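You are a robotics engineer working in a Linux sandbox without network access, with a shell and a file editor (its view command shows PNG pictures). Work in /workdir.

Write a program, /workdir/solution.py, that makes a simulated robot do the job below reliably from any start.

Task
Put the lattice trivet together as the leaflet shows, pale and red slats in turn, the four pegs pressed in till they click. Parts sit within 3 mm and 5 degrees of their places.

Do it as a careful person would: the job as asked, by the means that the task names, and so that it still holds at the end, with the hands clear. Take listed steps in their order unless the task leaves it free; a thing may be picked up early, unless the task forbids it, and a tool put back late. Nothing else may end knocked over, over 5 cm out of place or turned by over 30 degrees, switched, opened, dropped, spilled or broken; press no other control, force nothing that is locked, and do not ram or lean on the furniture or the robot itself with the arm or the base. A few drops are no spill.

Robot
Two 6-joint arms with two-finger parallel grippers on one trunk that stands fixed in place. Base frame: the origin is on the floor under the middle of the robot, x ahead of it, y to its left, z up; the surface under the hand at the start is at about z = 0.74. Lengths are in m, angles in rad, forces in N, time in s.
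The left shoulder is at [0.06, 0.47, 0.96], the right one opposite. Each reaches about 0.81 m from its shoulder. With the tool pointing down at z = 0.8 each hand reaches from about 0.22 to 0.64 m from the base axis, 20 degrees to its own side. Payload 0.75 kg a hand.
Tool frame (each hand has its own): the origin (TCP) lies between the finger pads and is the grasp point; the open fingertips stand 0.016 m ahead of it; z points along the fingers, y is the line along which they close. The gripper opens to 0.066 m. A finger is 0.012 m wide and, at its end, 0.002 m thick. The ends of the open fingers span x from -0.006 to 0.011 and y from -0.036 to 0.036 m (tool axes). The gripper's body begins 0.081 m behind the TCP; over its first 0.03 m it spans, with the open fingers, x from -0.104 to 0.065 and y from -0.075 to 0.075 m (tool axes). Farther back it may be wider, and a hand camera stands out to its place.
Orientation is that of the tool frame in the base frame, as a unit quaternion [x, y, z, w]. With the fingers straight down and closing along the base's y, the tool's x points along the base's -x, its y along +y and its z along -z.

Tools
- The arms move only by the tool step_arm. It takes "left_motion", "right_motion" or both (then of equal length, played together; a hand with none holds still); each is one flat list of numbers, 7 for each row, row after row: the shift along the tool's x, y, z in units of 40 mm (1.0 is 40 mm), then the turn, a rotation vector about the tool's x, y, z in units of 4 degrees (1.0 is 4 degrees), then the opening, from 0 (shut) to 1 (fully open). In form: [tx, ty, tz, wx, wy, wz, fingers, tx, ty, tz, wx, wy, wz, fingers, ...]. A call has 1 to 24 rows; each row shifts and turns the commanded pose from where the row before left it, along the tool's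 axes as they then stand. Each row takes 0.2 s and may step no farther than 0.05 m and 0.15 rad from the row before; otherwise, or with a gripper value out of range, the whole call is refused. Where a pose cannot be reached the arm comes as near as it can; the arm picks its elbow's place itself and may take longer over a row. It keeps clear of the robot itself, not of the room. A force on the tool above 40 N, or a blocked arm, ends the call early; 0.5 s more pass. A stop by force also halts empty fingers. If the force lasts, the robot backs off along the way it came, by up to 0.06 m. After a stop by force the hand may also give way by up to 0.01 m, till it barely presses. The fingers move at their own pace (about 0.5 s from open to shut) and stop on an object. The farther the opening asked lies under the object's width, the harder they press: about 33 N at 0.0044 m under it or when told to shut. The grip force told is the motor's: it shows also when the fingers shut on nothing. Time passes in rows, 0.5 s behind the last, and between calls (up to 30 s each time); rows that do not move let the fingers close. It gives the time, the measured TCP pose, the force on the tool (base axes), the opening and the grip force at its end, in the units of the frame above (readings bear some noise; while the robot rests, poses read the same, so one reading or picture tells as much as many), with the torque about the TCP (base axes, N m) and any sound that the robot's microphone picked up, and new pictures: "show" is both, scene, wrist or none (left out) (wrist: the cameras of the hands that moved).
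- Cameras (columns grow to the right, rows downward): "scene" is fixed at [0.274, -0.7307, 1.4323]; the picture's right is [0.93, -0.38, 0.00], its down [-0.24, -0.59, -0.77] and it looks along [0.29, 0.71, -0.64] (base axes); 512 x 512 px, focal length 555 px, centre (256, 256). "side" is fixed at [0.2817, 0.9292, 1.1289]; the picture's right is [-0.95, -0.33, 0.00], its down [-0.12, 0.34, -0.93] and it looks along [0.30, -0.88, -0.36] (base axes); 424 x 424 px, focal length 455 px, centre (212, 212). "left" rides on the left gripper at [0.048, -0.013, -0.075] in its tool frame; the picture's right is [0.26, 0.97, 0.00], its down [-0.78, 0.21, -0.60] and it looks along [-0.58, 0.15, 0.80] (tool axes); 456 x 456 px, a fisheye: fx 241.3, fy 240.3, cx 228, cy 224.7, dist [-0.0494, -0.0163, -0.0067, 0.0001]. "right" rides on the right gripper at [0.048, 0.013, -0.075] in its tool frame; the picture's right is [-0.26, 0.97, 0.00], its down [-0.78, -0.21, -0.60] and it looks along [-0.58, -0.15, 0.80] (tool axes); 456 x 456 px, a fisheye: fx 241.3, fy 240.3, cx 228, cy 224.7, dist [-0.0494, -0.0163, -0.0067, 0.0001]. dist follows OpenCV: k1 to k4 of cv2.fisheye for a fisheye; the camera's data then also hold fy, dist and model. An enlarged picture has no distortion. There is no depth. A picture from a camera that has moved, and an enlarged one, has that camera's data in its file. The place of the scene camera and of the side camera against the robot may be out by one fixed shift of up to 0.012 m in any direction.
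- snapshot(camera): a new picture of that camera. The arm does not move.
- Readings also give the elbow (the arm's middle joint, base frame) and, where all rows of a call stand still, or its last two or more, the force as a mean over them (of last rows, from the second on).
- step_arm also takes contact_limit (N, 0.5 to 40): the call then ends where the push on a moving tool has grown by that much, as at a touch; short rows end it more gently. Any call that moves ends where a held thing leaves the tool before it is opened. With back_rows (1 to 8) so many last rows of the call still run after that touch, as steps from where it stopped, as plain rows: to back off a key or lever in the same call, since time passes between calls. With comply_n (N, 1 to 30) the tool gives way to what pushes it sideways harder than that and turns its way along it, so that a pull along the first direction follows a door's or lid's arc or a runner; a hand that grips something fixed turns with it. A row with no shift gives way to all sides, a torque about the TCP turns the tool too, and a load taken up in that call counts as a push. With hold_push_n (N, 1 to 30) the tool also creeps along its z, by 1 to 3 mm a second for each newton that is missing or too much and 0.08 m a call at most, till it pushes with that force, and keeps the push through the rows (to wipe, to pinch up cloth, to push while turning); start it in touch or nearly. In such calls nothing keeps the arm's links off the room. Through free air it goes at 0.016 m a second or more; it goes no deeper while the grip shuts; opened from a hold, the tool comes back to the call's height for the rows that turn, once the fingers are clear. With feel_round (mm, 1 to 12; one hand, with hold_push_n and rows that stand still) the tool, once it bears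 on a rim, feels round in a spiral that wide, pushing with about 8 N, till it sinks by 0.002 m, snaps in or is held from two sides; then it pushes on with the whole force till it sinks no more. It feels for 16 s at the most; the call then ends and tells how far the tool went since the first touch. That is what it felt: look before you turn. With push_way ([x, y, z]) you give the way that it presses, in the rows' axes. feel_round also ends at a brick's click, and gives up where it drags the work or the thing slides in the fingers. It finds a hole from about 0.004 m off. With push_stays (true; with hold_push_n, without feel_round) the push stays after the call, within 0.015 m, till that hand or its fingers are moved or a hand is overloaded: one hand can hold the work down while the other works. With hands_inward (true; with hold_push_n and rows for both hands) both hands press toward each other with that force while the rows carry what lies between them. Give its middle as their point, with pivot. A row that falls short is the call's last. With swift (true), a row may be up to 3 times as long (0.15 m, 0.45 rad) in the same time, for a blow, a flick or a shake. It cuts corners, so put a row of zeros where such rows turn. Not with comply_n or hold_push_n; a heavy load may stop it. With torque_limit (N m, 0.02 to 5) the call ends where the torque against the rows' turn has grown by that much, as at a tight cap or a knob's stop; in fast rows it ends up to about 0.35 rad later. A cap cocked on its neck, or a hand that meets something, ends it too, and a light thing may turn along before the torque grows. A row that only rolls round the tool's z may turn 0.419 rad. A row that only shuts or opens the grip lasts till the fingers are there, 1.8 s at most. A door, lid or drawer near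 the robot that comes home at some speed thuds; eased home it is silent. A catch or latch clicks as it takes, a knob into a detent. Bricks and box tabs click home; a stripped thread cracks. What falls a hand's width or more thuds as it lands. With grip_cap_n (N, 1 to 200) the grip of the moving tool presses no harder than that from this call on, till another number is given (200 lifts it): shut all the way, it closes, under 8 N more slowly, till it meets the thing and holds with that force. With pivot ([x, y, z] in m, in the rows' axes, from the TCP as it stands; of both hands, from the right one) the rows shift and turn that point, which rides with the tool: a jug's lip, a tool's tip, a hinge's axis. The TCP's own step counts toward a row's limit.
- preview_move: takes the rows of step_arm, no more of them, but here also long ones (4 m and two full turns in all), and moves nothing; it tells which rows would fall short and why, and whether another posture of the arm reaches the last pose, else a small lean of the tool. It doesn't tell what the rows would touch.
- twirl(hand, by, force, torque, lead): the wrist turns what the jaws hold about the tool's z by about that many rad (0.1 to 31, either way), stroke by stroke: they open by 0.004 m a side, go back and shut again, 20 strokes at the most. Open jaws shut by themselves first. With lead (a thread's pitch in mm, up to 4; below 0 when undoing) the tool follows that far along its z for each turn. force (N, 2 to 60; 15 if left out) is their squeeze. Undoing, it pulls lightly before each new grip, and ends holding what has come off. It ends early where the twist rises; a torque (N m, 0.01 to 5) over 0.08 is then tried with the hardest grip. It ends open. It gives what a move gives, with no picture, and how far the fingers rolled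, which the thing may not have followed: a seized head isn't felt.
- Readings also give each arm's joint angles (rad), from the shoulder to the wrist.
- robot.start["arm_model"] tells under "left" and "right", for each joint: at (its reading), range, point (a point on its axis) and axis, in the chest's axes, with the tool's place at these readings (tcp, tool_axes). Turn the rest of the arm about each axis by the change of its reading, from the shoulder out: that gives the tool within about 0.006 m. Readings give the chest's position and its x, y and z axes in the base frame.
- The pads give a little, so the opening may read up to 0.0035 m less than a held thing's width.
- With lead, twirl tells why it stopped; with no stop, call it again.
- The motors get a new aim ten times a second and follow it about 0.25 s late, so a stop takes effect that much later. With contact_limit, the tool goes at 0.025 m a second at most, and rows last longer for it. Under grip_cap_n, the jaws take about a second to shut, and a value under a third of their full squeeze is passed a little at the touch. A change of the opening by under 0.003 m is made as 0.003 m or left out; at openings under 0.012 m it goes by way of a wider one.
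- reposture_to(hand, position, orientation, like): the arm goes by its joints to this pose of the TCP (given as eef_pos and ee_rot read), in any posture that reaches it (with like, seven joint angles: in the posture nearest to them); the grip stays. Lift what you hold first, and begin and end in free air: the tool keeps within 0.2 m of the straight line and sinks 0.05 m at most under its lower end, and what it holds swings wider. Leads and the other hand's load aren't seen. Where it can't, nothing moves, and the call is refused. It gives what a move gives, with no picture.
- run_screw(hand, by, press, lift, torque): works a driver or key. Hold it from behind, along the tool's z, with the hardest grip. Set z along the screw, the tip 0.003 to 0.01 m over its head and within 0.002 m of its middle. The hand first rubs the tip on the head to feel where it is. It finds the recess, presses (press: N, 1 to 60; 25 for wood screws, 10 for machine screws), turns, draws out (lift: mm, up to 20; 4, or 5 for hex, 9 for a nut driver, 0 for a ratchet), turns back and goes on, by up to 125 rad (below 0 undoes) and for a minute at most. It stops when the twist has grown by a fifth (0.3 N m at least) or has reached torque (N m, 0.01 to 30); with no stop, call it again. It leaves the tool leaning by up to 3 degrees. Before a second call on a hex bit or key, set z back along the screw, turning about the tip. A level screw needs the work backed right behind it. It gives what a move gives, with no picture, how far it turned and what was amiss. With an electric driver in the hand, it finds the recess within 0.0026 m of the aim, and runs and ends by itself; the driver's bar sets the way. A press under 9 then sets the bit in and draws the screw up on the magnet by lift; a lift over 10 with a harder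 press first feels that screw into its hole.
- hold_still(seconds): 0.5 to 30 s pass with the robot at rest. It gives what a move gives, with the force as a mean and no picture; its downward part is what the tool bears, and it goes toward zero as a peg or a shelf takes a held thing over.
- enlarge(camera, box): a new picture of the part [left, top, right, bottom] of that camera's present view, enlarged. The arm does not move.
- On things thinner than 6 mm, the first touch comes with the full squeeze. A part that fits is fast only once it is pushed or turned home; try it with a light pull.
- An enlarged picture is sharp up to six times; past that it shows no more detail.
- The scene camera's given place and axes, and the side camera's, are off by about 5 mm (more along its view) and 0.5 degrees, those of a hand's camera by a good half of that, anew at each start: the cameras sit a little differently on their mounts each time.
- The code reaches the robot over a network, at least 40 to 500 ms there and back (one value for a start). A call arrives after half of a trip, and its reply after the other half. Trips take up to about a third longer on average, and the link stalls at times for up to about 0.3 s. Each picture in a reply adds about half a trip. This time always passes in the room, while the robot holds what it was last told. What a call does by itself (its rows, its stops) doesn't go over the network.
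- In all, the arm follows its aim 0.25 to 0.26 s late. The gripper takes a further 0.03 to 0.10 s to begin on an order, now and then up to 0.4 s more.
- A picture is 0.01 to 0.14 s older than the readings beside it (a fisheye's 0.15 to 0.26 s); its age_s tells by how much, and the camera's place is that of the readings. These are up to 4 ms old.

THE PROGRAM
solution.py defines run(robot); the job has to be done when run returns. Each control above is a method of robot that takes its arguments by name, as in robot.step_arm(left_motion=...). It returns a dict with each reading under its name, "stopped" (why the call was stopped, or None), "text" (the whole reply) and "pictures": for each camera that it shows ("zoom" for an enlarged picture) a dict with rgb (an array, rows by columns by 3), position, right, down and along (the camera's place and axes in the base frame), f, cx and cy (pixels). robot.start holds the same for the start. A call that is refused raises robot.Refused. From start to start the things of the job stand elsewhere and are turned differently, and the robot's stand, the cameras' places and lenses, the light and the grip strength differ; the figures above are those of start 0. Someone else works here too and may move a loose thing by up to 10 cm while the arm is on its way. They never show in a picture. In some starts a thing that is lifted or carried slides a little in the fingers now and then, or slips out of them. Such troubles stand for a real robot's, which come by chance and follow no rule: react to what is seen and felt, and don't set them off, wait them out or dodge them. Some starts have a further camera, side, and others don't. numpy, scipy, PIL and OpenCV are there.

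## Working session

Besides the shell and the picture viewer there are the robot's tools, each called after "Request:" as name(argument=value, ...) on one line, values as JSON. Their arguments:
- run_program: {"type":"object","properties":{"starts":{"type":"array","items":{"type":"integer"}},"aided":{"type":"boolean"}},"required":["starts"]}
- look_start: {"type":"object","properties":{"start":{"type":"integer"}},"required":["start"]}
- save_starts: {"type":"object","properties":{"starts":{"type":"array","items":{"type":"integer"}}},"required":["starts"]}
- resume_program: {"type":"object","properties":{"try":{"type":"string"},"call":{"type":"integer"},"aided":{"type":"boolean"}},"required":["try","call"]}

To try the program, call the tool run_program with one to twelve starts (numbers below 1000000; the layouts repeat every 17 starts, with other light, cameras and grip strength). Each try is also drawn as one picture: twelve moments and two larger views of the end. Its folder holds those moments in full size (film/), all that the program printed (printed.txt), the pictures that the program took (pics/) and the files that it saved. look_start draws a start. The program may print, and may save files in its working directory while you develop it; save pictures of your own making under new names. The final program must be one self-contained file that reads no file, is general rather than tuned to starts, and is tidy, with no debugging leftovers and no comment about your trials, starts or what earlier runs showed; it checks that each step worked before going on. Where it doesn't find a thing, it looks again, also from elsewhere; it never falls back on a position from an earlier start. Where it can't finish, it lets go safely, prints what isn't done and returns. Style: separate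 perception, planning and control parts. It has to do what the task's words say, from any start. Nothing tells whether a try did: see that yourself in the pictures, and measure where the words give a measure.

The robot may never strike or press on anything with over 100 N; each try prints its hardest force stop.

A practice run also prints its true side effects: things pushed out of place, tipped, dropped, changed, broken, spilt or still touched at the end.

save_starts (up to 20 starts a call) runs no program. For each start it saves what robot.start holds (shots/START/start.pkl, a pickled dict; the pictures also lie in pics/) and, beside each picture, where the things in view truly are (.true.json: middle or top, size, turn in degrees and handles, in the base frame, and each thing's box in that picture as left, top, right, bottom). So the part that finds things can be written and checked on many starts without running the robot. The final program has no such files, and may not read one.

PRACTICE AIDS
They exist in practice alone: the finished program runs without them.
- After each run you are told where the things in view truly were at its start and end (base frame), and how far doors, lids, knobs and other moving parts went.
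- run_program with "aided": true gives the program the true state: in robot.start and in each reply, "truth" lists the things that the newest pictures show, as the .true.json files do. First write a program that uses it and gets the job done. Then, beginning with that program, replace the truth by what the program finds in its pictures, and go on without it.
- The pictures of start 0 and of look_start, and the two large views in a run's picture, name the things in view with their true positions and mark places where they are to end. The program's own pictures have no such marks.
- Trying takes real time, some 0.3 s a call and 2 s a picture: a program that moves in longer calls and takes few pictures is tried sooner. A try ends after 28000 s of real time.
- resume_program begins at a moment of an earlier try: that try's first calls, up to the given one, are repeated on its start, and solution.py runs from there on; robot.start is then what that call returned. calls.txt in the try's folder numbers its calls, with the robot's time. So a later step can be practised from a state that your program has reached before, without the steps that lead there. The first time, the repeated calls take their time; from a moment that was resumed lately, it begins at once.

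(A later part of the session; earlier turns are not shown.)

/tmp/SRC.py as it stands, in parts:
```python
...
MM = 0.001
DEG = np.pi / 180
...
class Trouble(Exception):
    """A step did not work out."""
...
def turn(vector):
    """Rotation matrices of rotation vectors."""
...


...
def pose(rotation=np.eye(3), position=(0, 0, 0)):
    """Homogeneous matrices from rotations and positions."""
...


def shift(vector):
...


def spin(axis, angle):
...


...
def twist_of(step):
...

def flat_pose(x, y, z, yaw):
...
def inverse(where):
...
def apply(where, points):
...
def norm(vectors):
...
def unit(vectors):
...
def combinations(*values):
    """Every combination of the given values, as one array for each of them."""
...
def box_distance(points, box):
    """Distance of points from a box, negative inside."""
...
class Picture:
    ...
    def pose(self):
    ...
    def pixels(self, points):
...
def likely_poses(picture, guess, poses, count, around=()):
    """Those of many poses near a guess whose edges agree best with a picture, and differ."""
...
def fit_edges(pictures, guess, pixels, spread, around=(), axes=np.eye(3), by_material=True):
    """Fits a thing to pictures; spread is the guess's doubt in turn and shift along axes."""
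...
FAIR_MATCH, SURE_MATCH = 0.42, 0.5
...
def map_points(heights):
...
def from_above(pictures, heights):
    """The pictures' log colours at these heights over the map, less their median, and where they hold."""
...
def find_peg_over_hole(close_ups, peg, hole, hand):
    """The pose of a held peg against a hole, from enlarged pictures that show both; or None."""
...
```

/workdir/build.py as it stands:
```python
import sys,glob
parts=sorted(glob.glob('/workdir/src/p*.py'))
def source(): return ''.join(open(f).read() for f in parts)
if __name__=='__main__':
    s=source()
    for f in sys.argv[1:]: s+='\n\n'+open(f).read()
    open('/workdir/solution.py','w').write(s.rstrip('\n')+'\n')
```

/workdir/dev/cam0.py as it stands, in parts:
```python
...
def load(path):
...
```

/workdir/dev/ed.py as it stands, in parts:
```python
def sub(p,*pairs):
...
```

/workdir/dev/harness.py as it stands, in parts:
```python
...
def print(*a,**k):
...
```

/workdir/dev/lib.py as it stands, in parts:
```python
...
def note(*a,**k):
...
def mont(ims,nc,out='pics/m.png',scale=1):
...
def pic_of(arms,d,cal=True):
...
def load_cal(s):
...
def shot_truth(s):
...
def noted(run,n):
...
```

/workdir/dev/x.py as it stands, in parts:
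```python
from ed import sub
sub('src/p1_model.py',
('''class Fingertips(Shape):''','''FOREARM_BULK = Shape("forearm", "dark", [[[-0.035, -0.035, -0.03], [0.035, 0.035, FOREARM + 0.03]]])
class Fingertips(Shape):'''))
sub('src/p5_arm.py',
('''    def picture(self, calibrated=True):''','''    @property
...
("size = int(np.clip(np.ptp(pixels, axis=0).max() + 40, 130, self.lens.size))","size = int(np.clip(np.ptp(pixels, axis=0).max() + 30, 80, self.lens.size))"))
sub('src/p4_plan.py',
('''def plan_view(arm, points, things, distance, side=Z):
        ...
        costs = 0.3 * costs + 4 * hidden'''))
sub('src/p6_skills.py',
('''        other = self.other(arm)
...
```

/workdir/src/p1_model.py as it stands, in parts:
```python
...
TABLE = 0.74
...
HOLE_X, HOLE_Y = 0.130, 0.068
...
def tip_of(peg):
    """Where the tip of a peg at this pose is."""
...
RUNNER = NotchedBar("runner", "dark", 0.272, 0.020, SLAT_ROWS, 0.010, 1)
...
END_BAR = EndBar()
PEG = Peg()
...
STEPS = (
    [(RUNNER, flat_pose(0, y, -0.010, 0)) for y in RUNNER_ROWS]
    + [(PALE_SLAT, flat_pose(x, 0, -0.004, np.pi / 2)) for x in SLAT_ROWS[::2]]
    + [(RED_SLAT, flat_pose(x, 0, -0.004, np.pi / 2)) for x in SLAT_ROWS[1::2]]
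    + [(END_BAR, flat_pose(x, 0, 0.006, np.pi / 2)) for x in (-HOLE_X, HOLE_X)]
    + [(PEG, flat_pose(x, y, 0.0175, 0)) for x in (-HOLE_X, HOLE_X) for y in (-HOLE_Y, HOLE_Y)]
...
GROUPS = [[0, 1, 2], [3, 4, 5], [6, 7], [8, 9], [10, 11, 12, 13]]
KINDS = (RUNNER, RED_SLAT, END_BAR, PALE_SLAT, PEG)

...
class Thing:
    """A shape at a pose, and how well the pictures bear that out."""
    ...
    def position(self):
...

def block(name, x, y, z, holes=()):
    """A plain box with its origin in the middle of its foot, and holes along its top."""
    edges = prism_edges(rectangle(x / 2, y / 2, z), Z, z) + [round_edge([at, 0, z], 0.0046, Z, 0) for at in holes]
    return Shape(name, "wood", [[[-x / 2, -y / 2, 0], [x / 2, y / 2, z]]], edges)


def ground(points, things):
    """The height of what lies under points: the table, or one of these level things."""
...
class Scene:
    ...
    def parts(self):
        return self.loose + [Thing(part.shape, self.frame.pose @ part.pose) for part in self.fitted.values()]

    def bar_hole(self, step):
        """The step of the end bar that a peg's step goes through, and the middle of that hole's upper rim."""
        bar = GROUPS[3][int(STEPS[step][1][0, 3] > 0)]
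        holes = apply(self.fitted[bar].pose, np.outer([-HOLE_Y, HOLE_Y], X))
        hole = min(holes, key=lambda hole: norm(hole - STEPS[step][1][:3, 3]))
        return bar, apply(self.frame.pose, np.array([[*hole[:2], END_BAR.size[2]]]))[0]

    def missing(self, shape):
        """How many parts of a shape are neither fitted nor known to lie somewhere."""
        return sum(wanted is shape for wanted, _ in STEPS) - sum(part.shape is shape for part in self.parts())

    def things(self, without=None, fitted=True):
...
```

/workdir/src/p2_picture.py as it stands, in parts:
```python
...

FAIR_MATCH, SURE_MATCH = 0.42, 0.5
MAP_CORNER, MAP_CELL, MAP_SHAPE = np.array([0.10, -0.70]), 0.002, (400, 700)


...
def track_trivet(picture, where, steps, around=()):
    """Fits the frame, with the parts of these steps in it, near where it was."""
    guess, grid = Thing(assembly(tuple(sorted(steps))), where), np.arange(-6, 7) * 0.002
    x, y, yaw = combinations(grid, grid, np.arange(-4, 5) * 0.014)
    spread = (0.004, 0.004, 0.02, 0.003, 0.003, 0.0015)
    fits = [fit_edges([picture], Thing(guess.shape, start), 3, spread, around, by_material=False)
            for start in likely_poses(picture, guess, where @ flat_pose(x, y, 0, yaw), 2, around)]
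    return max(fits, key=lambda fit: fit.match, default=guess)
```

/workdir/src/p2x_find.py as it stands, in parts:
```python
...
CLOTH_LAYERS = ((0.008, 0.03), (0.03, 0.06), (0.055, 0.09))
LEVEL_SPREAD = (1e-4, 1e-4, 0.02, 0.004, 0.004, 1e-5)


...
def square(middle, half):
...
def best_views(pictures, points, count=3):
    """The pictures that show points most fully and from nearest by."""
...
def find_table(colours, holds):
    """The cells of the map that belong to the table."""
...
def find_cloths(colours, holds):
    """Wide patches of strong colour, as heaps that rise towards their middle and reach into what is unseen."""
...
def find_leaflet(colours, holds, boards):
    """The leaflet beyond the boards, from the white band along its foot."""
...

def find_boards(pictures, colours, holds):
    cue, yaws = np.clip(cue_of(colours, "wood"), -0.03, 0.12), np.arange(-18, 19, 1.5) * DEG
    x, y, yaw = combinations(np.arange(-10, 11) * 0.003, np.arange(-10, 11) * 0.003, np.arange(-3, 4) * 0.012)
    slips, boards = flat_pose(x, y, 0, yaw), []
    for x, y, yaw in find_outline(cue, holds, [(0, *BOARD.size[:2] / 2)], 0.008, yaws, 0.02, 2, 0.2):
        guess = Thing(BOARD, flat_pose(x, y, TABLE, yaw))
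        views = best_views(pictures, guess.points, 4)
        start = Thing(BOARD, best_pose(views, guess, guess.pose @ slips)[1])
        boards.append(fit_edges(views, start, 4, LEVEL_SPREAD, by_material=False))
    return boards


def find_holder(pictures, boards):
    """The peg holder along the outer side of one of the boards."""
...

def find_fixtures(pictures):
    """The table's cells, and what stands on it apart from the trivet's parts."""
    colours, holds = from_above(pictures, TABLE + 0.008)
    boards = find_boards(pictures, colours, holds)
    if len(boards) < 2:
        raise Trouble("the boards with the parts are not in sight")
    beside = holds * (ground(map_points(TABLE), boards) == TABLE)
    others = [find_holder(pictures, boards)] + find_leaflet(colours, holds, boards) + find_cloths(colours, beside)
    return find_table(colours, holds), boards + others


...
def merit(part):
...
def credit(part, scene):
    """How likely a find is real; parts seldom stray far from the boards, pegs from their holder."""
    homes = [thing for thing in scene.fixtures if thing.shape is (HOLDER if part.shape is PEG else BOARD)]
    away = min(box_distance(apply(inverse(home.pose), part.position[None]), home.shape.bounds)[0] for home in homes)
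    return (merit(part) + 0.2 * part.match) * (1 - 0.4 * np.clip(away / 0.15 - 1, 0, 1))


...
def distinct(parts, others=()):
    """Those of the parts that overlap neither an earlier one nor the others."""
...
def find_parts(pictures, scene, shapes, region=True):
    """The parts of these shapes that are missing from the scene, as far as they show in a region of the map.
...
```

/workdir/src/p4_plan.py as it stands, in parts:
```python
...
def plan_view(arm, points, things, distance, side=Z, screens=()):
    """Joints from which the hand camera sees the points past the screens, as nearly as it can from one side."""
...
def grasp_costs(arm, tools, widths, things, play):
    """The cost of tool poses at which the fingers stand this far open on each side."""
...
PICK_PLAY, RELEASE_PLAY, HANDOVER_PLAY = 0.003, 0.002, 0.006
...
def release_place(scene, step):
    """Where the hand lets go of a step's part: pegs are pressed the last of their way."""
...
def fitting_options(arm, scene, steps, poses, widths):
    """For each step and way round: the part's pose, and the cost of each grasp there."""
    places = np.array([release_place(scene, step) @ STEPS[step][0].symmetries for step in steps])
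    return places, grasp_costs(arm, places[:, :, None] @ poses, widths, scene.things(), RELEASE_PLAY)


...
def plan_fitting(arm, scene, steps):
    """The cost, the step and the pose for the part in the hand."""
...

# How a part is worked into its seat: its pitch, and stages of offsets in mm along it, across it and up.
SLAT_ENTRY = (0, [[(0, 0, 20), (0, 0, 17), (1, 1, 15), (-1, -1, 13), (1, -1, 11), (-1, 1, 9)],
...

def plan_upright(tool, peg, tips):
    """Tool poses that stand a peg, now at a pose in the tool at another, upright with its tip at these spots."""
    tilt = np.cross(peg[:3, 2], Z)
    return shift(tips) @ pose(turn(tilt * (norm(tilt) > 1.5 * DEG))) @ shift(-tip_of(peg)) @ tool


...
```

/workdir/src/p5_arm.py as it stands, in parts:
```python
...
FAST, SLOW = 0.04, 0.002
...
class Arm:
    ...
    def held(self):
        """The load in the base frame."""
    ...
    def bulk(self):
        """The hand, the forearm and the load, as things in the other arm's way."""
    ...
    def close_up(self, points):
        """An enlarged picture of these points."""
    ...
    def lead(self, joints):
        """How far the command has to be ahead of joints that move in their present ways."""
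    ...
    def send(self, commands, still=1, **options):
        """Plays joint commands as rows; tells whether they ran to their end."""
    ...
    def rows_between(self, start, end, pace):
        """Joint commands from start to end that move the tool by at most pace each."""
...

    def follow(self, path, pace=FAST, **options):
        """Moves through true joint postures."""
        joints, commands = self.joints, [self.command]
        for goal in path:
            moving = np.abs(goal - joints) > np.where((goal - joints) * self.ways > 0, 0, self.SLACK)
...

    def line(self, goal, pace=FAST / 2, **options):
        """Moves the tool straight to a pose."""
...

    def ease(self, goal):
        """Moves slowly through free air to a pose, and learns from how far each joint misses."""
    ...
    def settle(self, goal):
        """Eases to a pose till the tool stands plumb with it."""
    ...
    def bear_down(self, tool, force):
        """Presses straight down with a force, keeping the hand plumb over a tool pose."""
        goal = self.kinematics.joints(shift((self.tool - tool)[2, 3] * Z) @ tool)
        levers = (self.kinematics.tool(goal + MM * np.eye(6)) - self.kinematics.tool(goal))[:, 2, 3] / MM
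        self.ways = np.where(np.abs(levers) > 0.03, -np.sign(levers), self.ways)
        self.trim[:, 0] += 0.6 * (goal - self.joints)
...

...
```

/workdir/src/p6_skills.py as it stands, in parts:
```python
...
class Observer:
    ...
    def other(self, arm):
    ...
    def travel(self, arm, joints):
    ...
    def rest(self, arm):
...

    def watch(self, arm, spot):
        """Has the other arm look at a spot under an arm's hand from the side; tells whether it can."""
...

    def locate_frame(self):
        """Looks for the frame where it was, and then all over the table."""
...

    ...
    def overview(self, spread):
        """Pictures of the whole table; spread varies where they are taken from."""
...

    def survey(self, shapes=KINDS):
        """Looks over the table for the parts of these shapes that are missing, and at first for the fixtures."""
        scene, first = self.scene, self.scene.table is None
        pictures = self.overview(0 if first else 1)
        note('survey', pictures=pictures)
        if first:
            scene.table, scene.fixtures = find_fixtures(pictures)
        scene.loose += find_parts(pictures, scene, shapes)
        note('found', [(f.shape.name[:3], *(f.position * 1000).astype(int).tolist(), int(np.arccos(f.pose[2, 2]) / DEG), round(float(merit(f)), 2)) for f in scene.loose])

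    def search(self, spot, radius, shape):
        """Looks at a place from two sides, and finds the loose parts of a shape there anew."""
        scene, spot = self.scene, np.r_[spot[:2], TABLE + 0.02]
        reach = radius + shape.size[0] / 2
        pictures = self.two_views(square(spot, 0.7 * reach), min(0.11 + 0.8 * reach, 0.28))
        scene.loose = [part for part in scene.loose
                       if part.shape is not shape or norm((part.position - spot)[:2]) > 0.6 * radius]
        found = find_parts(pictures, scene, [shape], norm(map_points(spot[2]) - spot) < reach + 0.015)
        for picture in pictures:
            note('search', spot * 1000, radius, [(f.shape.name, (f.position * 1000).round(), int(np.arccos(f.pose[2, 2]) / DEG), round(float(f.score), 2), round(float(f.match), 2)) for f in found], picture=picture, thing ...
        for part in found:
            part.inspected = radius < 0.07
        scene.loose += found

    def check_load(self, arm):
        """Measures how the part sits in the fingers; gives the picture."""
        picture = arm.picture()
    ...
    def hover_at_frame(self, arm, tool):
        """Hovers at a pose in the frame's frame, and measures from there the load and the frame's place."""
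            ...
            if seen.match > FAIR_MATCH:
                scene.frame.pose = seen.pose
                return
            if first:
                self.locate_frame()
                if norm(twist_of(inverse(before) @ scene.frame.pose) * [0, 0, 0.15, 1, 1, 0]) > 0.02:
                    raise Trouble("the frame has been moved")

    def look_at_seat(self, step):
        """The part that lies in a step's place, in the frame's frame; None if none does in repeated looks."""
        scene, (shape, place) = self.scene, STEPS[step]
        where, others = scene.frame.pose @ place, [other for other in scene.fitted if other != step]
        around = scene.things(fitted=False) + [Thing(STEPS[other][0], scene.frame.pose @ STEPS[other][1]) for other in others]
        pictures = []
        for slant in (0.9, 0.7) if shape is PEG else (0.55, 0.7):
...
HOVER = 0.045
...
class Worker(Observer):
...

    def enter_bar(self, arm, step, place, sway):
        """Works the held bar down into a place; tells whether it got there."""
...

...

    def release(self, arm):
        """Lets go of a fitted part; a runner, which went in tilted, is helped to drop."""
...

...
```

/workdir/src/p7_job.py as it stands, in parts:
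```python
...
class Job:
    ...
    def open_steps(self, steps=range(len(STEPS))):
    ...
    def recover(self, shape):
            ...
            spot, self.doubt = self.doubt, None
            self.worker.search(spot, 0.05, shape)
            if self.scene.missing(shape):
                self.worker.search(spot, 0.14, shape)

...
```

```bash
cd /workdir; cp -r src /tmp/src_0620; cd dev; cat > /tmp/e1.py <<'EOF'
from ed import sub
# ---- perception: boards
sub('src/p2x_find.py',
(('def find_fixtures(pictures):','# ====='),'''def find_stock(pictures):
    """Both boards that the parts lie on, and the peg holder."""
    boards = find_boards(pictures)
    if len(boards) < 2:
        raise Trouble("the boards with the parts are not in sight")
    return boards + [find_holder(pictures, boards)]


def find_fixtures(pictures):
    """The table's cells, and what stands on it apart from the trivet's parts."""
    stock, (colours, holds) = find_stock(pictures), from_above(pictures, TABLE + 0.008)
    beside = holds * (ground(map_points(TABLE), stock) == TABLE)
    return find_table(colours, holds), stock + find_leaflet(colours, holds, stock[:2]) + find_cloths(colours, beside)


def board_match(pictures, board):
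    """How well pictures bear out that a board lies where it did."""
    return max((fit_edges([picture], board, 6, (1e-4, 1e-4, 0.01, 0.003, 0.003, 0.001), by_material=False).match
                for picture in best_views(pictures, board.points, 4)), default=0)


def has_moved(pictures, board, boards):
    """Whether a board is better seen as one of these, in another place."""
    found = min(boards, key=lambda found: norm(found.position - board.position))
    moved = norm(found.points - board.points).max() > 0.01
    return moved and board_match(pictures, found) > board_match(pictures, board) + 0.1


'''),
('''def find_boards(pictures, colours, holds):
''','''def find_boards(pictures):
    colours, holds = from_above(pictures, TABLE + 0.008)
'''))
sub('src/p6_skills.py',
(('    def survey(self','    def search('),'''    def survey(self, shapes=KINDS):
        """Looks over the table for the missing parts of these shapes; for all parts where the boards are new or moved."""
        scene = self.scene
        pictures = self.overview(0 if scene.table is None else 1)
        note('survey', pictures=pictures)
        if scene.table is None:
            scene.table, scene.fixtures = find_fixtures(pictures)
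        else:
            stock = find_stock(pictures)
            if any(has_moved(pictures, board, stock[:2]) for board in scene.fixtures[:2]):
                note('boards moved', [thing.position * 1000 for thing in scene.fixtures[:3] + stock])
                scene.fixtures[:3], scene.loose, shapes = stock, [], KINDS
        found, hunches = find_parts(pictures, scene, shapes)
        scene.loose += found
        note('found', [(f.shape.name[:3], *(f.position * 1000).astype(int).tolist(), int(np.arccos(f.pose[2, 2]) / DEG), round(float(merit(f)), 2)) for f in scene.loose])
        for shape in shapes:
            for hunch in [hunch for hunch in hunches if hunch.shape is shape][:scene.missing(shape) + 1]:
                if scene.missing(shape) and credit(hunch, scene) > 0.15 and distinct([hunch], scene.parts()):
                    self.search(hunch.position, 0.045, shape)

'''),
('''"""Looks at a place from two sides, and finds the loose parts of a shape there anew."""''','''"""Looks at a place from two sides, and finds the loose parts of a shape there anew; gives the pictures."""'''),
('''        found = find_parts(pictures, scene, [shape], norm(map_points(spot[2]) - spot) < reach + 0.015)
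''','''        found = find_parts(pictures, scene, [shape], norm(map_points(spot[2]) - spot) < reach + 0.015)[0]
'''),
('''        scene.loose += found

    def check_load''','''        scene.loose += found
        return pictures

    def check_load'''))
sub('src/p7_job.py',
('''            self.worker.search(spot, 0.05, shape)
            if self.scene.missing(shape):
''','''            pictures = self.worker.search(spot, 0.05, shape)
            near = [board for board in self.scene.fixtures[:2] if distance_from(board, spot) < 0.08]
            note('boards', [board_match(pictures, board) for board in near])
            if any(board_match(pictures, board) < SURE_MATCH for board in near):
                self.worker.survey([shape])
            if self.scene.missing(shape):
'''))
sub('src/p2x_find.py',
('''    away = min(box_distance(apply(inverse(home.pose), part.position[None]), home.shape.bounds)[0] for home in homes)
''','''    away = min(distance_from(home, part.position) for home in homes)
'''))
sub('src/p1_model.py',
('''def block(name,''','''def distance_from(thing, spot):
    return box_distance(apply(inverse(thing.pose), spot[None]), thing.shape.bounds)[0]


def block(name,'''))
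# ---- arm: push
sub('src/p5_arm.py',
(('    def follow(self','    def line('),'''    def levers(self, joints):
        """How fast the tool rises with each joint."""
        return (self.kinematics.tool(joints + MM * np.eye(6)) - self.kinematics.tool(joints))[:, 2, 3] / MM

    def follow(self, path, pace=FAST, push=0, **options):
        """Moves through true joint postures, bearing down with a push."""
        joints, commands = self.joints, [self.command]
        strain = -push * self.COMPLIANCE * self.levers(joints)
        for goal in path:
            moving = np.abs(goal - joints) > np.where((goal - joints) * self.ways > 0, 0, self.SLACK)
            self.ways = np.where(moving, np.sign(goal - joints), self.ways)
            commands += self.rows_between(commands[-1], joints + self.lead(joints) + strain, max(pace, 2 * SLOW))[:-1]
            joints = np.where(moving, goal, joints)
            commands += self.rows_between(commands[-1], joints + self.lead(joints) + strain, pace)
        self.aim = joints
        return self.send(commands[1:], **options)

'''.replace('strain','windup')),
('''        levers = (self.kinematics.tool(goal + MM * np.eye(6)) - self.kinematics.tool(goal))[:, 2, 3] / MM
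''','''        levers = self.levers(goal)
'''))
# ---- plan: entry
sub('src/p4_plan.py',
(('# How a part is worked into its seat','def plan_upright'),'''class Entry:
    """How a held runner or slat is worked down into a place. Lengths are in mm: along it, across it and up.

    A runner goes in with its near end first, is drawn back against that slot's end, and then lowers its far end.
    """

    RUNNER_PITCH, NEAR_END_IN = 2.2 * DEG, 17.5
    ZIGZAG = np.array([(1, 1), (-1, -1), (1, -1), (-1, 1), (0, 0)])
    ROUND = np.array([(0, 1), (0, -1), (1, 0), (0.7, 0.7), (-0.7, 0.7), (-1, 0), (-0.7, -0.7), (0.7, -0.7), (0, 0)])

    def __init__(self, arm, place, upright):
        self.runner = arm.load.shape is RUNNER
        self.basis = upright @ spin(Z, np.pi * ((inverse(upright) @ shift(arm.kinematics.shoulder))[0, 3] > 0))
        self.grasp = inverse(self.basis) @ place @ inverse(arm.load.pose)
        self.top = 29 if self.runner else 20

    def height(self, tool):
        return (inverse(self.basis) @ tool @ inverse(self.grasp))[2, 3] / MM

    def tools(self, offsets, heights):
        along, across = np.transpose(offsets) * MM
        heights = np.broadcast_to(heights, along.shape)
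        places = flat_pose(along, across, heights * MM, 0)
        if self.runner and heights[0] > self.NEAR_END_IN:
            places = shift(2.5 * MM * X) @ places
        elif self.runner:
            places = flat_pose(along / 2 - 3 * MM, across / 2, heights * MM, across / RUNNER.size[0])
        return self.basis @ places @ spin(Y, -self.RUNNER_PITCH * self.runner * np.clip(heights / 10, 0, 1)) @ self.grasp

    def above(self, rise):
        return self.tools([(0, 0)], self.top + rise)[0]

    def descent(self, height):
        """Tool poses that go on down from a height."""
        floor = 14 if self.runner and height > self.NEAR_END_IN else -2
        return self.tools(np.vstack([(0, 0), self.ZIGZAG]), np.linspace(height, max(height - 7, floor), 6))

    def shake(self, height, sway):
        """Tool poses that move the part about where it hangs."""
        return self.tools(sway * self.ROUND, height)


def plan_probes(scene, step):
    """Where to feel for a peg's hole around its place; a bar with one peg in it only swings about that."""
    bar = scene.bar_hole(step)[0]
    if any(scene.bar_hole(other)[0] == bar for other in scene.fitted if STEPS[other][0] is PEG):
        return np.outer([0, 2.8, -2.8, 1.4, -1.4, 5, -5], scene.frame.pose[:3, 0]) * MM
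    return np.vstack([0 * X, turn(np.outer([0, 2, 4, 1, 3, 5], 60 * DEG * Z)) @ X * 2.8 * MM])


def hides_tip(arm, grasps):
    """Whether a peg's head hides its tip from the camera of the hand that holds it."""
    eyes = (grasps @ arm.mount)[..., :3, 3]
    return norm(eyes[..., :2]) < 0.52 * eyes[..., 2]


def plan_lookouts(helper, arm, spot, things):
    """Postures in which a helper sees the peg that an arm holds over a spot; two if that arm can't see its tip."""
    home, across = unit((helper.kinematics.shoulder - spot) * [1, 1, 0]), unit(arm.tool[:3, 1] * [1, 1, 0])
    blind = hides_tip(arm, inverse(arm.load.pose))
    postures = []
    for side in turn(np.outer([-0.7, 0.7], Z)) @ home if blind else [across * np.sign(across @ home)]:
        views = (plan_view(helper, square(spot, 0.05), things + arm.bulk, distance, unit(side + 0.6 * Z), arm.bulk[:2])
                 for distance in (0.26, 0.36, 0.46))
        postures += itertools.islice((joints for joints in views if joints is not None), 1)
    return postures


'''),
('''    return places, grasp_costs(arm, places[:, :, None] @ poses, widths, scene.things(), RELEASE_PLAY)
''','''    costs = grasp_costs(arm, places[:, :, None] @ poses, widths, scene.things(), RELEASE_PLAY)
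    return places, costs + hides_tip(arm, poses) * (STEPS[steps[0]][0] is PEG)
'''))
sub('src/p6_skills.py',
(('    def watch(self','    def locate_frame'),'''    def watch(self, helper, lookouts, points):
        """Enlarged pictures of points from each of an arm's postures, beginning with the nearest."""
        pictures = []
        for joints in sorted(lookouts, key=lambda joints: norm(joints - helper.joints)):
            if np.abs(joints - helper.joints).max() > 0.05:
                self.travel(helper, joints)
            pictures.append(helper.close_up(points))
        return pictures

'''),
(('    def enter_bar(self','    def release(self'),'''    def lies_low(self, arm, place, tolerance):
        """Whether no end of the held bar stands proud of its place."""
        self.check_load(arm)
        misfit = (arm.held.points - apply(place, arm.load.shape.points))[:, 2]
        note('down', misfit.min() * 1000, misfit.max() * 1000)
        return misfit.max() < tolerance

    def enter_bar(self, arm, step, place):
        """Works the held runner or slat down into a place, shaking it where it hangs; tells whether it got there."""
        entry = Entry(arm, place, release_place(self.scene, step))
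        arm.ease(entry.above(7))
        arm.ease(entry.above(0))
        height = lowest = entry.height(arm.tool)
        stalls = 0
        while height > 3.5 and stalls < (4 if height > 5.5 else 2):
            tools = entry.shake(height, 1 + 1.5 * stalls) if stalls else entry.descent(height)
            arm.follow(arm.kinematics.joints(tools), SLOW, push=5 * bool(stalls))
            height = entry.height(arm.tool)
            note('stage', stalls, height, twist_of(inverse(entry.basis) @ arm.tool @ inverse(entry.grasp)) * 1000, arm.force)
            stalls, lowest = (0, height) if height < lowest - 2.5 else (stalls + 1, lowest)
        return height < 5.5 and self.lies_low(arm, place, 0.011)

    def lay_end_bar(self, arm, step, place):
        """Lays the held end bar on the frame; tells whether it got there."""
        tool = place @ inverse(arm.load.pose)
        arm.line(shift(0.024 * Z) @ tool)
        for height in (0.011, 0.004):
            arm.ease(shift(height * Z) @ tool)
        arm.line(tool, SLOW)
        note('stage', 0, (arm.tool - tool)[2, 3] * 1000, (arm.tool - tool)[:3, 3] * 1000, arm.force)
        return self.lies_low(arm, place, 0.007)

    def aim_peg(self, arm, lookouts, hole):
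        """Brings the held peg plumb over a hole by sight; gives the peg's pose against the hole, or None."""
        peg, grasp = None, arm.load.pose
        arm.ease(plan_upright(arm.tool, arm.held.pose, hole + 0.014 * Z))
        for _ in range(4):
            arm.settle(plan_upright(arm.tool, arm.tool @ grasp, hole + 0.006 * Z))
            points = np.vstack([arm.held.points, square(hole, 0.012)])
            close_ups = [arm.close_up(points)] + self.watch(self.other(arm), lookouts, points)
            peg = find_peg_over_hole(close_ups, arm.held, hole, arm.bulk[0])
            if peg is None:
                break
            grasp = inverse(arm.tool) @ peg
            note('aim', (tip_of(peg) - hole) * 1000, peg[:2, 2] / DEG, (tip_of(peg) - tip_of(arm.held.pose)) * 1000)
            if norm((tip_of(peg) - hole)[:2]) < 0.002 and norm(peg[:2, 2]) < 3 * DEG:
                break
        return peg

    def feel_for_hole(self, arm, rest, offsets):
        """Sets the peg, which stands in the end bar, down at spots around a tool pose; tells whether it sank in."""
        heights = []
        while len(heights) <= len(offsets):
            tool = shift(offsets[len(heights) if len(heights) < len(offsets) else np.argmin(heights)]) @ rest
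            arm.ease(shift(0.011 * Z) @ tool)
            arm.line(shift(0.0065 * Z) @ tool, SLOW)
            arm.bear_down(tool, 6)
            heights.append(arm.tool[2, 3] - rest[2, 3])
            note('probe', (arm.tool - rest)[:3, 3] * 1000, (tool - rest)[:3, 3] * 1000, arm.force)
            if heights[-1] < 0.0003:
                break
            if heights[-1] < max(0.0038, max(heights) - 0.0025):
                return True
            arm.line(shift((0.011 - heights[-1]) * Z) @ arm.tool, 2 * SLOW)
        arm.ease(shift(0.011 * Z) @ rest)
        return False

    def enter_peg(self, arm, step, place):
        """Lowers the held peg through the end bar into the frame's hole; tells whether it got there."""
        hole = self.scene.bar_hole(step)[1]
        lookouts = plan_lookouts(self.other(arm), arm, hole + 0.004 * Z, self.scene.things())
        for _ in range(3):
            peg = self.aim_peg(arm, lookouts, hole)
            if peg is None:
                break
            upright = plan_upright(arm.tool, peg, np.zeros(3))
            arm.settle(shift(hole + 0.003 * Z) @ upright)
            arm.line(shift(hole - 0.006 * Z) @ upright, SLOW)
            note('bar', ((arm.tool - upright)[:3, 3] - hole) * 1000, arm.force)
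            if arm.tool[2, 3] - upright[2, 3] < hole[2] - 0.003:
                return self.feel_for_hole(arm, shift(tip_of(place)) @ upright, plan_probes(self.scene, step))
            arm.line(shift(0.02 * Z) @ arm.tool, 2 * SLOW)
            self.check_load(arm)
        return False

    def fit(self, arm, steps):
        """Sets the load into the place of one of these steps, and gives that step."""
        scene, shape = self.scene, arm.load.shape
        enter = {PEG: self.enter_peg, END_BAR: self.lay_end_bar}.get(shape, self.enter_bar)
        for _ in range(4):
            cost, step, place = plan_fitting(arm, scene, steps)
            note('fit', shape.name, step, cost, arm.side, np.arccos(-(place @ inverse(arm.load.pose))[2, 2].clip(-1, 1)) / DEG)
            if not np.isfinite(cost):
                break
            place = inverse(scene.frame.pose) @ place
            aside = -0.04 * np.sign(place[0, 3]) * X * (shape is END_BAR)
            self.hover_at_frame(arm, shift(HOVER * Z + aside) @ place @ inverse(arm.load.pose))
            if enter(arm, step, scene.frame.pose @ place):
                self.release(arm)
                scene.fitted[step] = Thing(*STEPS[step])
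                return step
            arm.line(shift(0.03 * Z) @ arm.tool, 2 * SLOW)
            self.check_load(arm)
        raise Trouble(f"the {shape.name} does not go into its place")

'''))
EOF
python3 /tmp/e1.py; cat > b1.py <<'EOF'
from lib import *
import re
# end bar pose in hover pictures
for s in map(int,sys.argv[1:]):
    run=f'039_start{s}'; o=[]; step=None
    for l in open(f'/workdir/runs/{run}/notes.txt'):
        w=l.split(); v=re.findall(r'\[([^\]]*)\]',l)
        if len(w)>3 and w[1]=='fit': step=int(w[3]) if w[2]=='peg' else None
        if len(w)>3 and w[1]=='press': step=None
        if len(w)>3 and w[2]=='seat' and w[3] in('8','9'):
            t=[float(x) for x in v[-1].split()]; x=f'S{w[3]}({t[3]:.1f},{t[4]:.1f},y{t[2]*.068:.1f})'
            if not o or o[-1]!=x: o.append(x)
        m=re.match(r'#(\d+) \[n(\d+)\] (frame|load|closely)',l)
        if m and m.group(3)!='frame': held=noted(run,int(m.group(2)))[1]
        if m and step and m.group(3)=='frame' and float(w[3])>.42:
            p,T=noted(run,int(m.group(2))); fr=T[0].pose; bar=8+(step>11)
            where=fr@STEPS[bar][1]
            x,y,yaw=combinations(np.arange(-4,5)*.0012,np.arange(-4,5)*.0012,np.arange(-4,5)*.014)
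            g=Thing(END_BAR,where)
            fits=[fit_edges([p],Thing(END_BAR,st),2.5,LEVEL_SPREAD,held,by_material=False) for st in likely_poses(p,g,where@flat_pose(x,y,0,yaw),2,held)]
            f=max(fits,key=lambda f:f.match); t=twist_of(inverse(where)@f.pose)*1000
            o.append(f'h{bar}({t[3]:.1f},{t[4]:.1f},y{t[2]*.068:.1f}|{f.match*100:.0f}/{f.seen*100:.0f})')
    print(s,' '.join(o),flush=True)
EOF
python3 b1.py 1 2 3 4 5 6 8 10 11 14
```

```text
1 S8(0.6,-0.1,y-0.0) S9(0.7,0.8,y0.5) h8(0.2,0.2,y-0.1|58/68) h8(0.7,-0.1,y0.3|50/85) S8(0.8,-0.3,y0.1) h9(0.2,0.4,y0.0|76/62) h9(0.4,-0.1,y-0.2|69/60) S9(-0.0,0.2,y0.1) h8(0.2,0.0,y-0.1|56/79) h8(0.1,-0.5,y-0.6|43/72) h9(-0.3,0.2,y0.2|74/48) h9(0.1,0.0,y0.5|65/45)
2 S8(-1.1,-1.9,y1.0) S9(-0.1,-1.6,y0.2) h8(-1.7,-0.7,y1.4|73/67) h8(0.5,-2.0,y2.6|57/86) S8(0.3,-2.3,y2.0) S8(0.4,-2.1,y1.7) h8(0.1,-3.1,y2.0|53/36) h8(-0.0,0.6,y-0.5|48/77) h9(-0.2,-1.2,y0.6|61/78) h9(0.9,-1.2,y-0.3|62/68) h9(0.3,-1.0,y-0.4|66/77) h9(0.8,-1.3,y-1.1|57/51) S9(0.6,-0.2,y-0.8) h9(1.4,-0.4,y-0.7|62/60) h9(0.5,0.2,y-0.0|65/62)
3 S8(-0.8,-1.6,y0.2) S9(1.8,-0.5,y0.0) h8(-0.2,-0.1,y0.2|56/54) h8(0.3,-2.8,y2.3|52/9) h8(-0.5,0.0,y-0.3|66/66) h8(0.4,-0.7,y0.8|51/86) S8(0.9,-0.6,y0.4) h9(1.3,-0.6,y0.3|60/37) h9(-0.5,0.3,y-0.4|61/55) S9(0.1,-0.4,y-0.4) h8(0.9,-0.3,y1.0|46/88) h8(0.1,-0.1,y0.8|46/89)
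4 S8(0.3,-1.1,y0.5) S9(0.1,0.5,y0.1) h8(-0.0,-1.2,y0.2|62/56) h8(0.1,-0.2,y0.5|62/77) S8(-0.2,-0.6,y0.9) h8(0.1,0.6,y1.6|43/37) h8(-5.8,-0.2,y0.8|51/67) h9(0.4,0.0,y0.0|69/66) h9(0.5,-0.4,y0.5|59/84) S9(-0.5,-0.0,y0.4) h9(-0.3,-0.3,y0.6|70/79) h9(0.7,-0.1,y-0.8|69/63) h9(5.6,0.2,y4.8|34/50) h9(-0.4,-4.6,y-2.0|34/77) h9(-0.4,-5.0,y-2.1|37/78)
5 S8(-0.8,0.3,y-0.3) S9(-4.0,0.6,y-0.2) S9(-3.9,0.6,y-0.2) h9(-3.8,0.0,y-0.4|63/47) h9(0.5,0.1,y-0.5|56/46) S9(-1.3,-0.1,y0.0)
6 S8(-0.7,-0.8,y0.4) S9(-0.3,-0.1,y0.3) h8(-0.8,0.0,y0.4|65/60) h8(-0.2,-0.7,y1.1|59/85) S8(-0.3,-1.0,y1.3) h9(-0.5,2.4,y3.2|53/37) h9(2.1,-4.8,y-2.5|52/38) h9(0.9,-0.7,y0.4|66/58) S9(1.5,-0.5,y-0.3) h8(-0.1,0.1,y0.4|73/34) h8(0.2,0.0,y0.5|46/88) h9(0.9,-0.2,y-0.3|61/82) h9(0.9,0.0,y-0.1|55/82)
8 S9(0.2,0.1,y0.8) S8(1.1,-0.5,y-0.4) h9(-0.5,0.8,y-0.5|60/60) h9(0.3,-0.0,y0.5|69/62) S9(1.1,0.4,y0.4) h9(0.0,0.3,y-0.4|66/32) h9(3.7,0.3,y0.1|44/68) h8(0.6,-0.1,y-0.1|73/30) h8(0.9,-2.4,y-3.1|74/12) h8(0.4,5.3,y-6.0|73/73) h8(-2.4,5.9,y-6.5|67/85) h8(-4.9,5.5,y-6.6|65/85) h8(-4.7,5.7,y-6.6|62/85)
10 S8(-3.0,-2.3,y0.0) S9(0.2,-0.7,y0.1) h8(-3.0,-0.5,y0.5|72/67) h8(0.3,-1.0,y1.8|57/87) S8(-0.0,-1.1,y1.7) h8(0.4,0.4,y2.3|59/33) h8(-0.9,0.2,y0.8|41/80) h9(0.2,-0.3,y0.2|65/46) h9(0.2,-0.4,y0.4|67/66) h9(0.5,-1.1,y-0.3|49/67) S9(0.3,-0.7,y0.3) h9(0.0,-0.1,y-0.0|65/61) h9(-0.3,-0.2,y-0.7|71/64) h9(-1.5,-3.4,y2.6|56/33) h9(-0.8,-0.7,y0.3|55/56)
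11 S8(-1.7,0.1,y0.3) S9(-1.9,-0.2,y-0.2) h8(-2.6,-0.1,y1.1|68/23) h8(0.1,0.7,y-0.5|62/49) S8(0.4,0.3,y0.4) h9(-1.2,-0.4,y0.4|81/66) h9(0.3,-0.3,y0.1|62/47) S9(-1.5,-0.6,y-0.2) h8(-0.3,0.3,y0.3|62/31) h8(0.6,0.0,y-0.3|36/84) h9(-0.3,0.1,y0.1|74/64) h9(-0.2,0.2,y0.9|70/63) h9(0.0,0.1,y0.3|74/61)
14 S8(-0.7,-0.5,y-0.0) S9(0.1,-0.7,y0.2) h8(-0.9,0.2,y-0.1|64/56) h8(-0.4,-0.5,y0.3|43/48) S8(-0.3,0.2,y0.8) h8(-2.6,1.6,y3.3|58/15) h8(-0.7,0.2,y0.2|54/70) h9(-0.0,-0.3,y0.0|65/71) h9(-1.1,-0.5,y0.8|50/52)Traceback (most recent call last):
  File "/tmp/e1.py", line 1, in <module>
    from ed import sub
ModuleNotFoundError: No module named 'ed'
```

```bash
cd /workdir/dev; export PYTHONPATH=/workdir/dev; python3 /tmp/e1.py; cat > /tmp/e2.py <<'EOF'
from ed import sub
sub('src/p2_picture.py',
('''    return max(fits, key=lambda fit: fit.match, default=guess)

''','''    return max(fits, key=lambda fit: fit.match, default=guess)


def track_end_bar(picture, guess, peg, around):
    """Fits an end bar that may have slid on the frame, or swung about a peg that is in it."""
    grid = np.arange(-5, 6) * 0.0013 * (peg is None)
    x, y, yaw = combinations(np.unique(grid), np.unique(grid), np.arange(-7, 8) * 0.012)
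    pivot = shift((peg or guess).position)
    starts = likely_poses(picture, guess, pivot @ flat_pose(x, y, 0, yaw) @ inverse(pivot) @ guess.pose, 2, around)
    fits = [fit_edges([picture], Thing(END_BAR, start), 2.5, LEVEL_SPREAD, around, by_material=False) for start in starts]
    return max(fits, key=lambda fit: fit.match, default=guess)

'''),
('''FAIR_MATCH, SURE_MATCH = 0.42, 0.5
''','''FAIR_MATCH, SURE_MATCH = 0.42, 0.5
LEVEL_SPREAD = (1e-4, 1e-4, 0.02, 0.004, 0.004, 1e-5)
'''))
sub('src/p2x_find.py',('''LEVEL_SPREAD = (1e-4, 1e-4, 0.02, 0.004, 0.004, 1e-5)
''',''))
sub('src/p1_model.py',
(('    def bar_hole(self','    def missing('),'''    def placed(self, step):
        """A fitted part in the base frame."""
        return Thing(STEPS[step][0], self.frame.pose @ self.fitted[step].pose)

    def hole_for(self, step):
        """The middle of the upper rim of the end bar's hole that a peg's step goes through."""
        holes = apply(self.fitted[BAR_OF[step]].pose, np.outer([-HOLE_Y, HOLE_Y], X))
        hole = min(holes, key=lambda hole: norm(hole - STEPS[step][1][:3, 3]))
        return apply(self.frame.pose, np.array([[*hole[:2], END_BAR.size[2]]]))[0]

    def peg_in(self, bar):
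        """A peg that is in the end bar of this step, or None."""
        return next((self.placed(step) for step in self.fitted if BAR_OF.get(step) == bar), None)

'''),
('''        return self.loose + [Thing(part.shape, self.frame.pose @ part.pose) for part in self.fitted.values()]
''','''        return self.loose + [self.placed(step) for step in self.fitted]
'''),
('''KINDS = (''','''BAR_OF = {10: 8, 11: 8, 12: 9, 13: 9}
KINDS = ('''))
sub('src/p4_plan.py',
('''    bar = scene.bar_hole(step)[0]
    if any(scene.bar_hole(other)[0] == bar for other in scene.fitted if STEPS[other][0] is PEG):
''','''    if scene.peg_in(BAR_OF[step]):
'''))
sub('src/p6_skills.py',
('''        hole = self.scene.bar_hole(step)[1]
''','''        hole = self.scene.hole_for(step)
'''),
('''                scene.frame.pose = seen.pose
                return
            if first:''','''                scene.frame.pose = seen.pose
                break
            if first:'''),
('''                    raise Trouble("the frame has been moved")
''','''                    raise Trouble("the frame has been moved")
        if arm.load and arm.load.shape is PEG:
            for bar in GROUPS[3]:
                seen = track_end_bar(picture, scene.placed(bar), scene.peg_in(bar), [arm.held])
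                note('endbar', bar, seen.match, seen.seen, twist_of(inverse(scene.frame.pose @ STEPS[bar][1]) @ seen.pose) * 1000)
                if seen.match > SURE_MATCH and seen.seen > 0.42 and norm((seen.position - arm.held.position)[:2]) < 0.12:
                    scene.fitted[bar].pose = inverse(scene.frame.pose) @ seen.pose
'''))
sub('src/p7_job.py',
('''                bar = scene.bar_hole(step)[0]
                if any(scene.bar_hole(other)[0] == bar for other in self.open_steps()):
''','''                bar = BAR_OF[step]
                if bar in map(BAR_OF.get, self.open_steps()):
'''))
EOF
python3 /tmp/e2.py; grep -n "bar_hole" ../src/*.py; python3 -c "from lib import *"; cat truth.py; ls /workdir/shots; ls /workdir/pics | head -30
```

```text
SH={'long dark runner':RUNNER,'pale slat':PALE_SLAT,'red slat':RED_SLAT,'end bar':END_BAR,'brass peg':PEG}
def truth_scene(truth):
    sc=Scene(); sc.fixtures=[]; xs=map_points(0)
    for t in truth:
        n=t['name']; c=np.array(t['centre']) if 'centre' in t else None
        if n=='trivet frame': sc.frame=Thing(FRAME,flat_pose(*c[:2],.765,t['yaw']*DEG))
        elif 'board' in n:
            w=flat_pose(*c[:2],.74,t['yaw']*DEG+np.pi/2); sc.fixtures.append(blk('board',w,(.33,.24,.01)))
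            if 'runner' in n: sc.fixtures.append(blk('holder',w@shift([-.005,.098,.01]),(.2,.03,.028))); bx=c[0]; mid=c[1]-.297
            else: bx=c[0]; mid=c[1]+.297
        elif n in SH:
            sh=SH[n]; yaw=t['yaw']*DEG+(np.pi/2 if n=='end bar' else 0); w=flat_pose(*c,yaw)
            if sh is PEG: w=w@spin(Y,t['tilt']*DEG)@shift([0,0,.0125])
            elif t['tilt']>60: w=w@spin(X,t['tilt']*DEG)
            sc.loose.append(Thing(sh,w))
    names=[t['name'] for t in truth]
    if 'runner board' not in names:
        w=flat_pose(bx,mid+.297,.74,0); sc.fixtures+=[blk('board',w,(.33,.24,.01)),blk('holder',w@shift([-.005,.098,.01]),(.2,.03,.028))]
    if 'slat board' not in names: sc.fixtures.append(blk('board',flat_pose(bx,mid-.297,.74,0),(.33,.24,.01)))
    sc.fixtures+=[blk('leaflet',flat_pose(bx+.265,mid,.74,0),(.193,.42,.265)),blk('cloth',flat_pose(.695,.567,.74,0),(.17,.175,.035)),blk('cloth',flat_pose(.675,-.545,.74,0),(.17,.17,.07))]
    sc.table=(xs[...,0]>bx-.33)&(np.abs(xs[...,1])<.62)
    return sc
def blk(n,w,size): return Thing(block(n,*size),w)
0
1
10
11
12
13
14
15
16
2
3
4
5
6
7
8
9
lay0.png
lay1.png
lay2.png
m.png
m1.png
m2.png
q1.png
q10.png
q6.pngTraceback (most recent call last):
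  File "<string>", line 1, in <module>
    from lib import *
  File "/workdir/dev/lib.py", line 6, in <module>
    open('/tmp/SRC.py','w').write(build.source()); exec(compile(build.source(),'/tmp/SRC.py','exec'))
                                                   ~~~~^^^^^^^^^^^^^^^^^^^^^^^^^^^^^^^^^^^^^^^^^^^^^^
  File "/tmp/SRC.py", line 9, in <module>
    import cv2
ModuleNotFoundError: No module named 'cv2'
```

```bash
cd /workdir/dev; cat > /tmp/v.py <<'EOF'
from lib import *
ims=[]
for s in (0,7):
    for t in shot_truth(s):
        if 'slat' in t['name'] or 'peg' in t['name'] or 'end' in t['name']: print(s,t['name'],t['centre'],t.get('yaw'),t.get('tilt'))
    D,arms,places=load_cal(s)
    tgt=np.array([.727,-.32,.746]) if s==0 else np.array([.573,-.254,.746])
    P=[pic_of(arms,d) for d in D['log']]
    for p in best_views(P,square(tgt,.06),2):
        u,v=p.pixels(tgt[None])[0].astype(int); u=np.clip(u,110,346); v=np.clip(v,110,346)
        ims.append(cv2.resize(p.rgb[v-110:v+110,u-110:u+110],None,fx=2,fy=2,interpolation=cv2.INTER_CUBIC))
mont(ims,2)
EOF
cp /tmp/v.py v.py; python3 v.py
```

```text
0 pale slat [0.409, -0.301, 0.763] -88.0 0
0 red slat [0.547, -0.296, 0.763] -88.0 0
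0 pale slat [0.727, -0.32, 0.746] -90.0 90
0 red slat [0.61, -0.308, 0.763] 91.0 0
0 pale slat [0.501, -0.298, 0.763] -88.0 0
0 end bar [0.55, 0.339, 0.756] -90.0 0
0 end bar [0.654, -0.292, 0.756] 2.0 0
0 brass peg [0.396, 0.437, 0.747] 60.0 79
0 brass peg [0.52, 0.395, 0.77] 90.0 0
0 brass peg [0.736, 0.424, 0.747] 30.0 78
0 brass peg [0.676, 0.434, 0.747] 0.0 78
7 pale slat [0.677, -0.439, 0.763] -24.0 0
7 red slat [0.533, -0.391, 0.763] -88.0 0
7 pale slat [0.378, -0.28, 0.763] -172.0 0
7 red slat [0.573, -0.254, 0.746] 0.0 90
7 pale slat [0.487, -0.392, 0.763] -88.0 0
7 end bar [0.55, 0.239, 0.756] -90.0 0
7 end bar [0.701, -0.356, 0.755] -92.0 6
7 brass peg [0.484, 0.35, 0.747] 84.0 78
7 brass peg [0.577, 0.058, 0.747] -108.0 79
7 brass peg [0.745, 0.308, 0.747] -41.0 79
7 brass peg [0.552, 0.353, 0.747] 43.0 78
```

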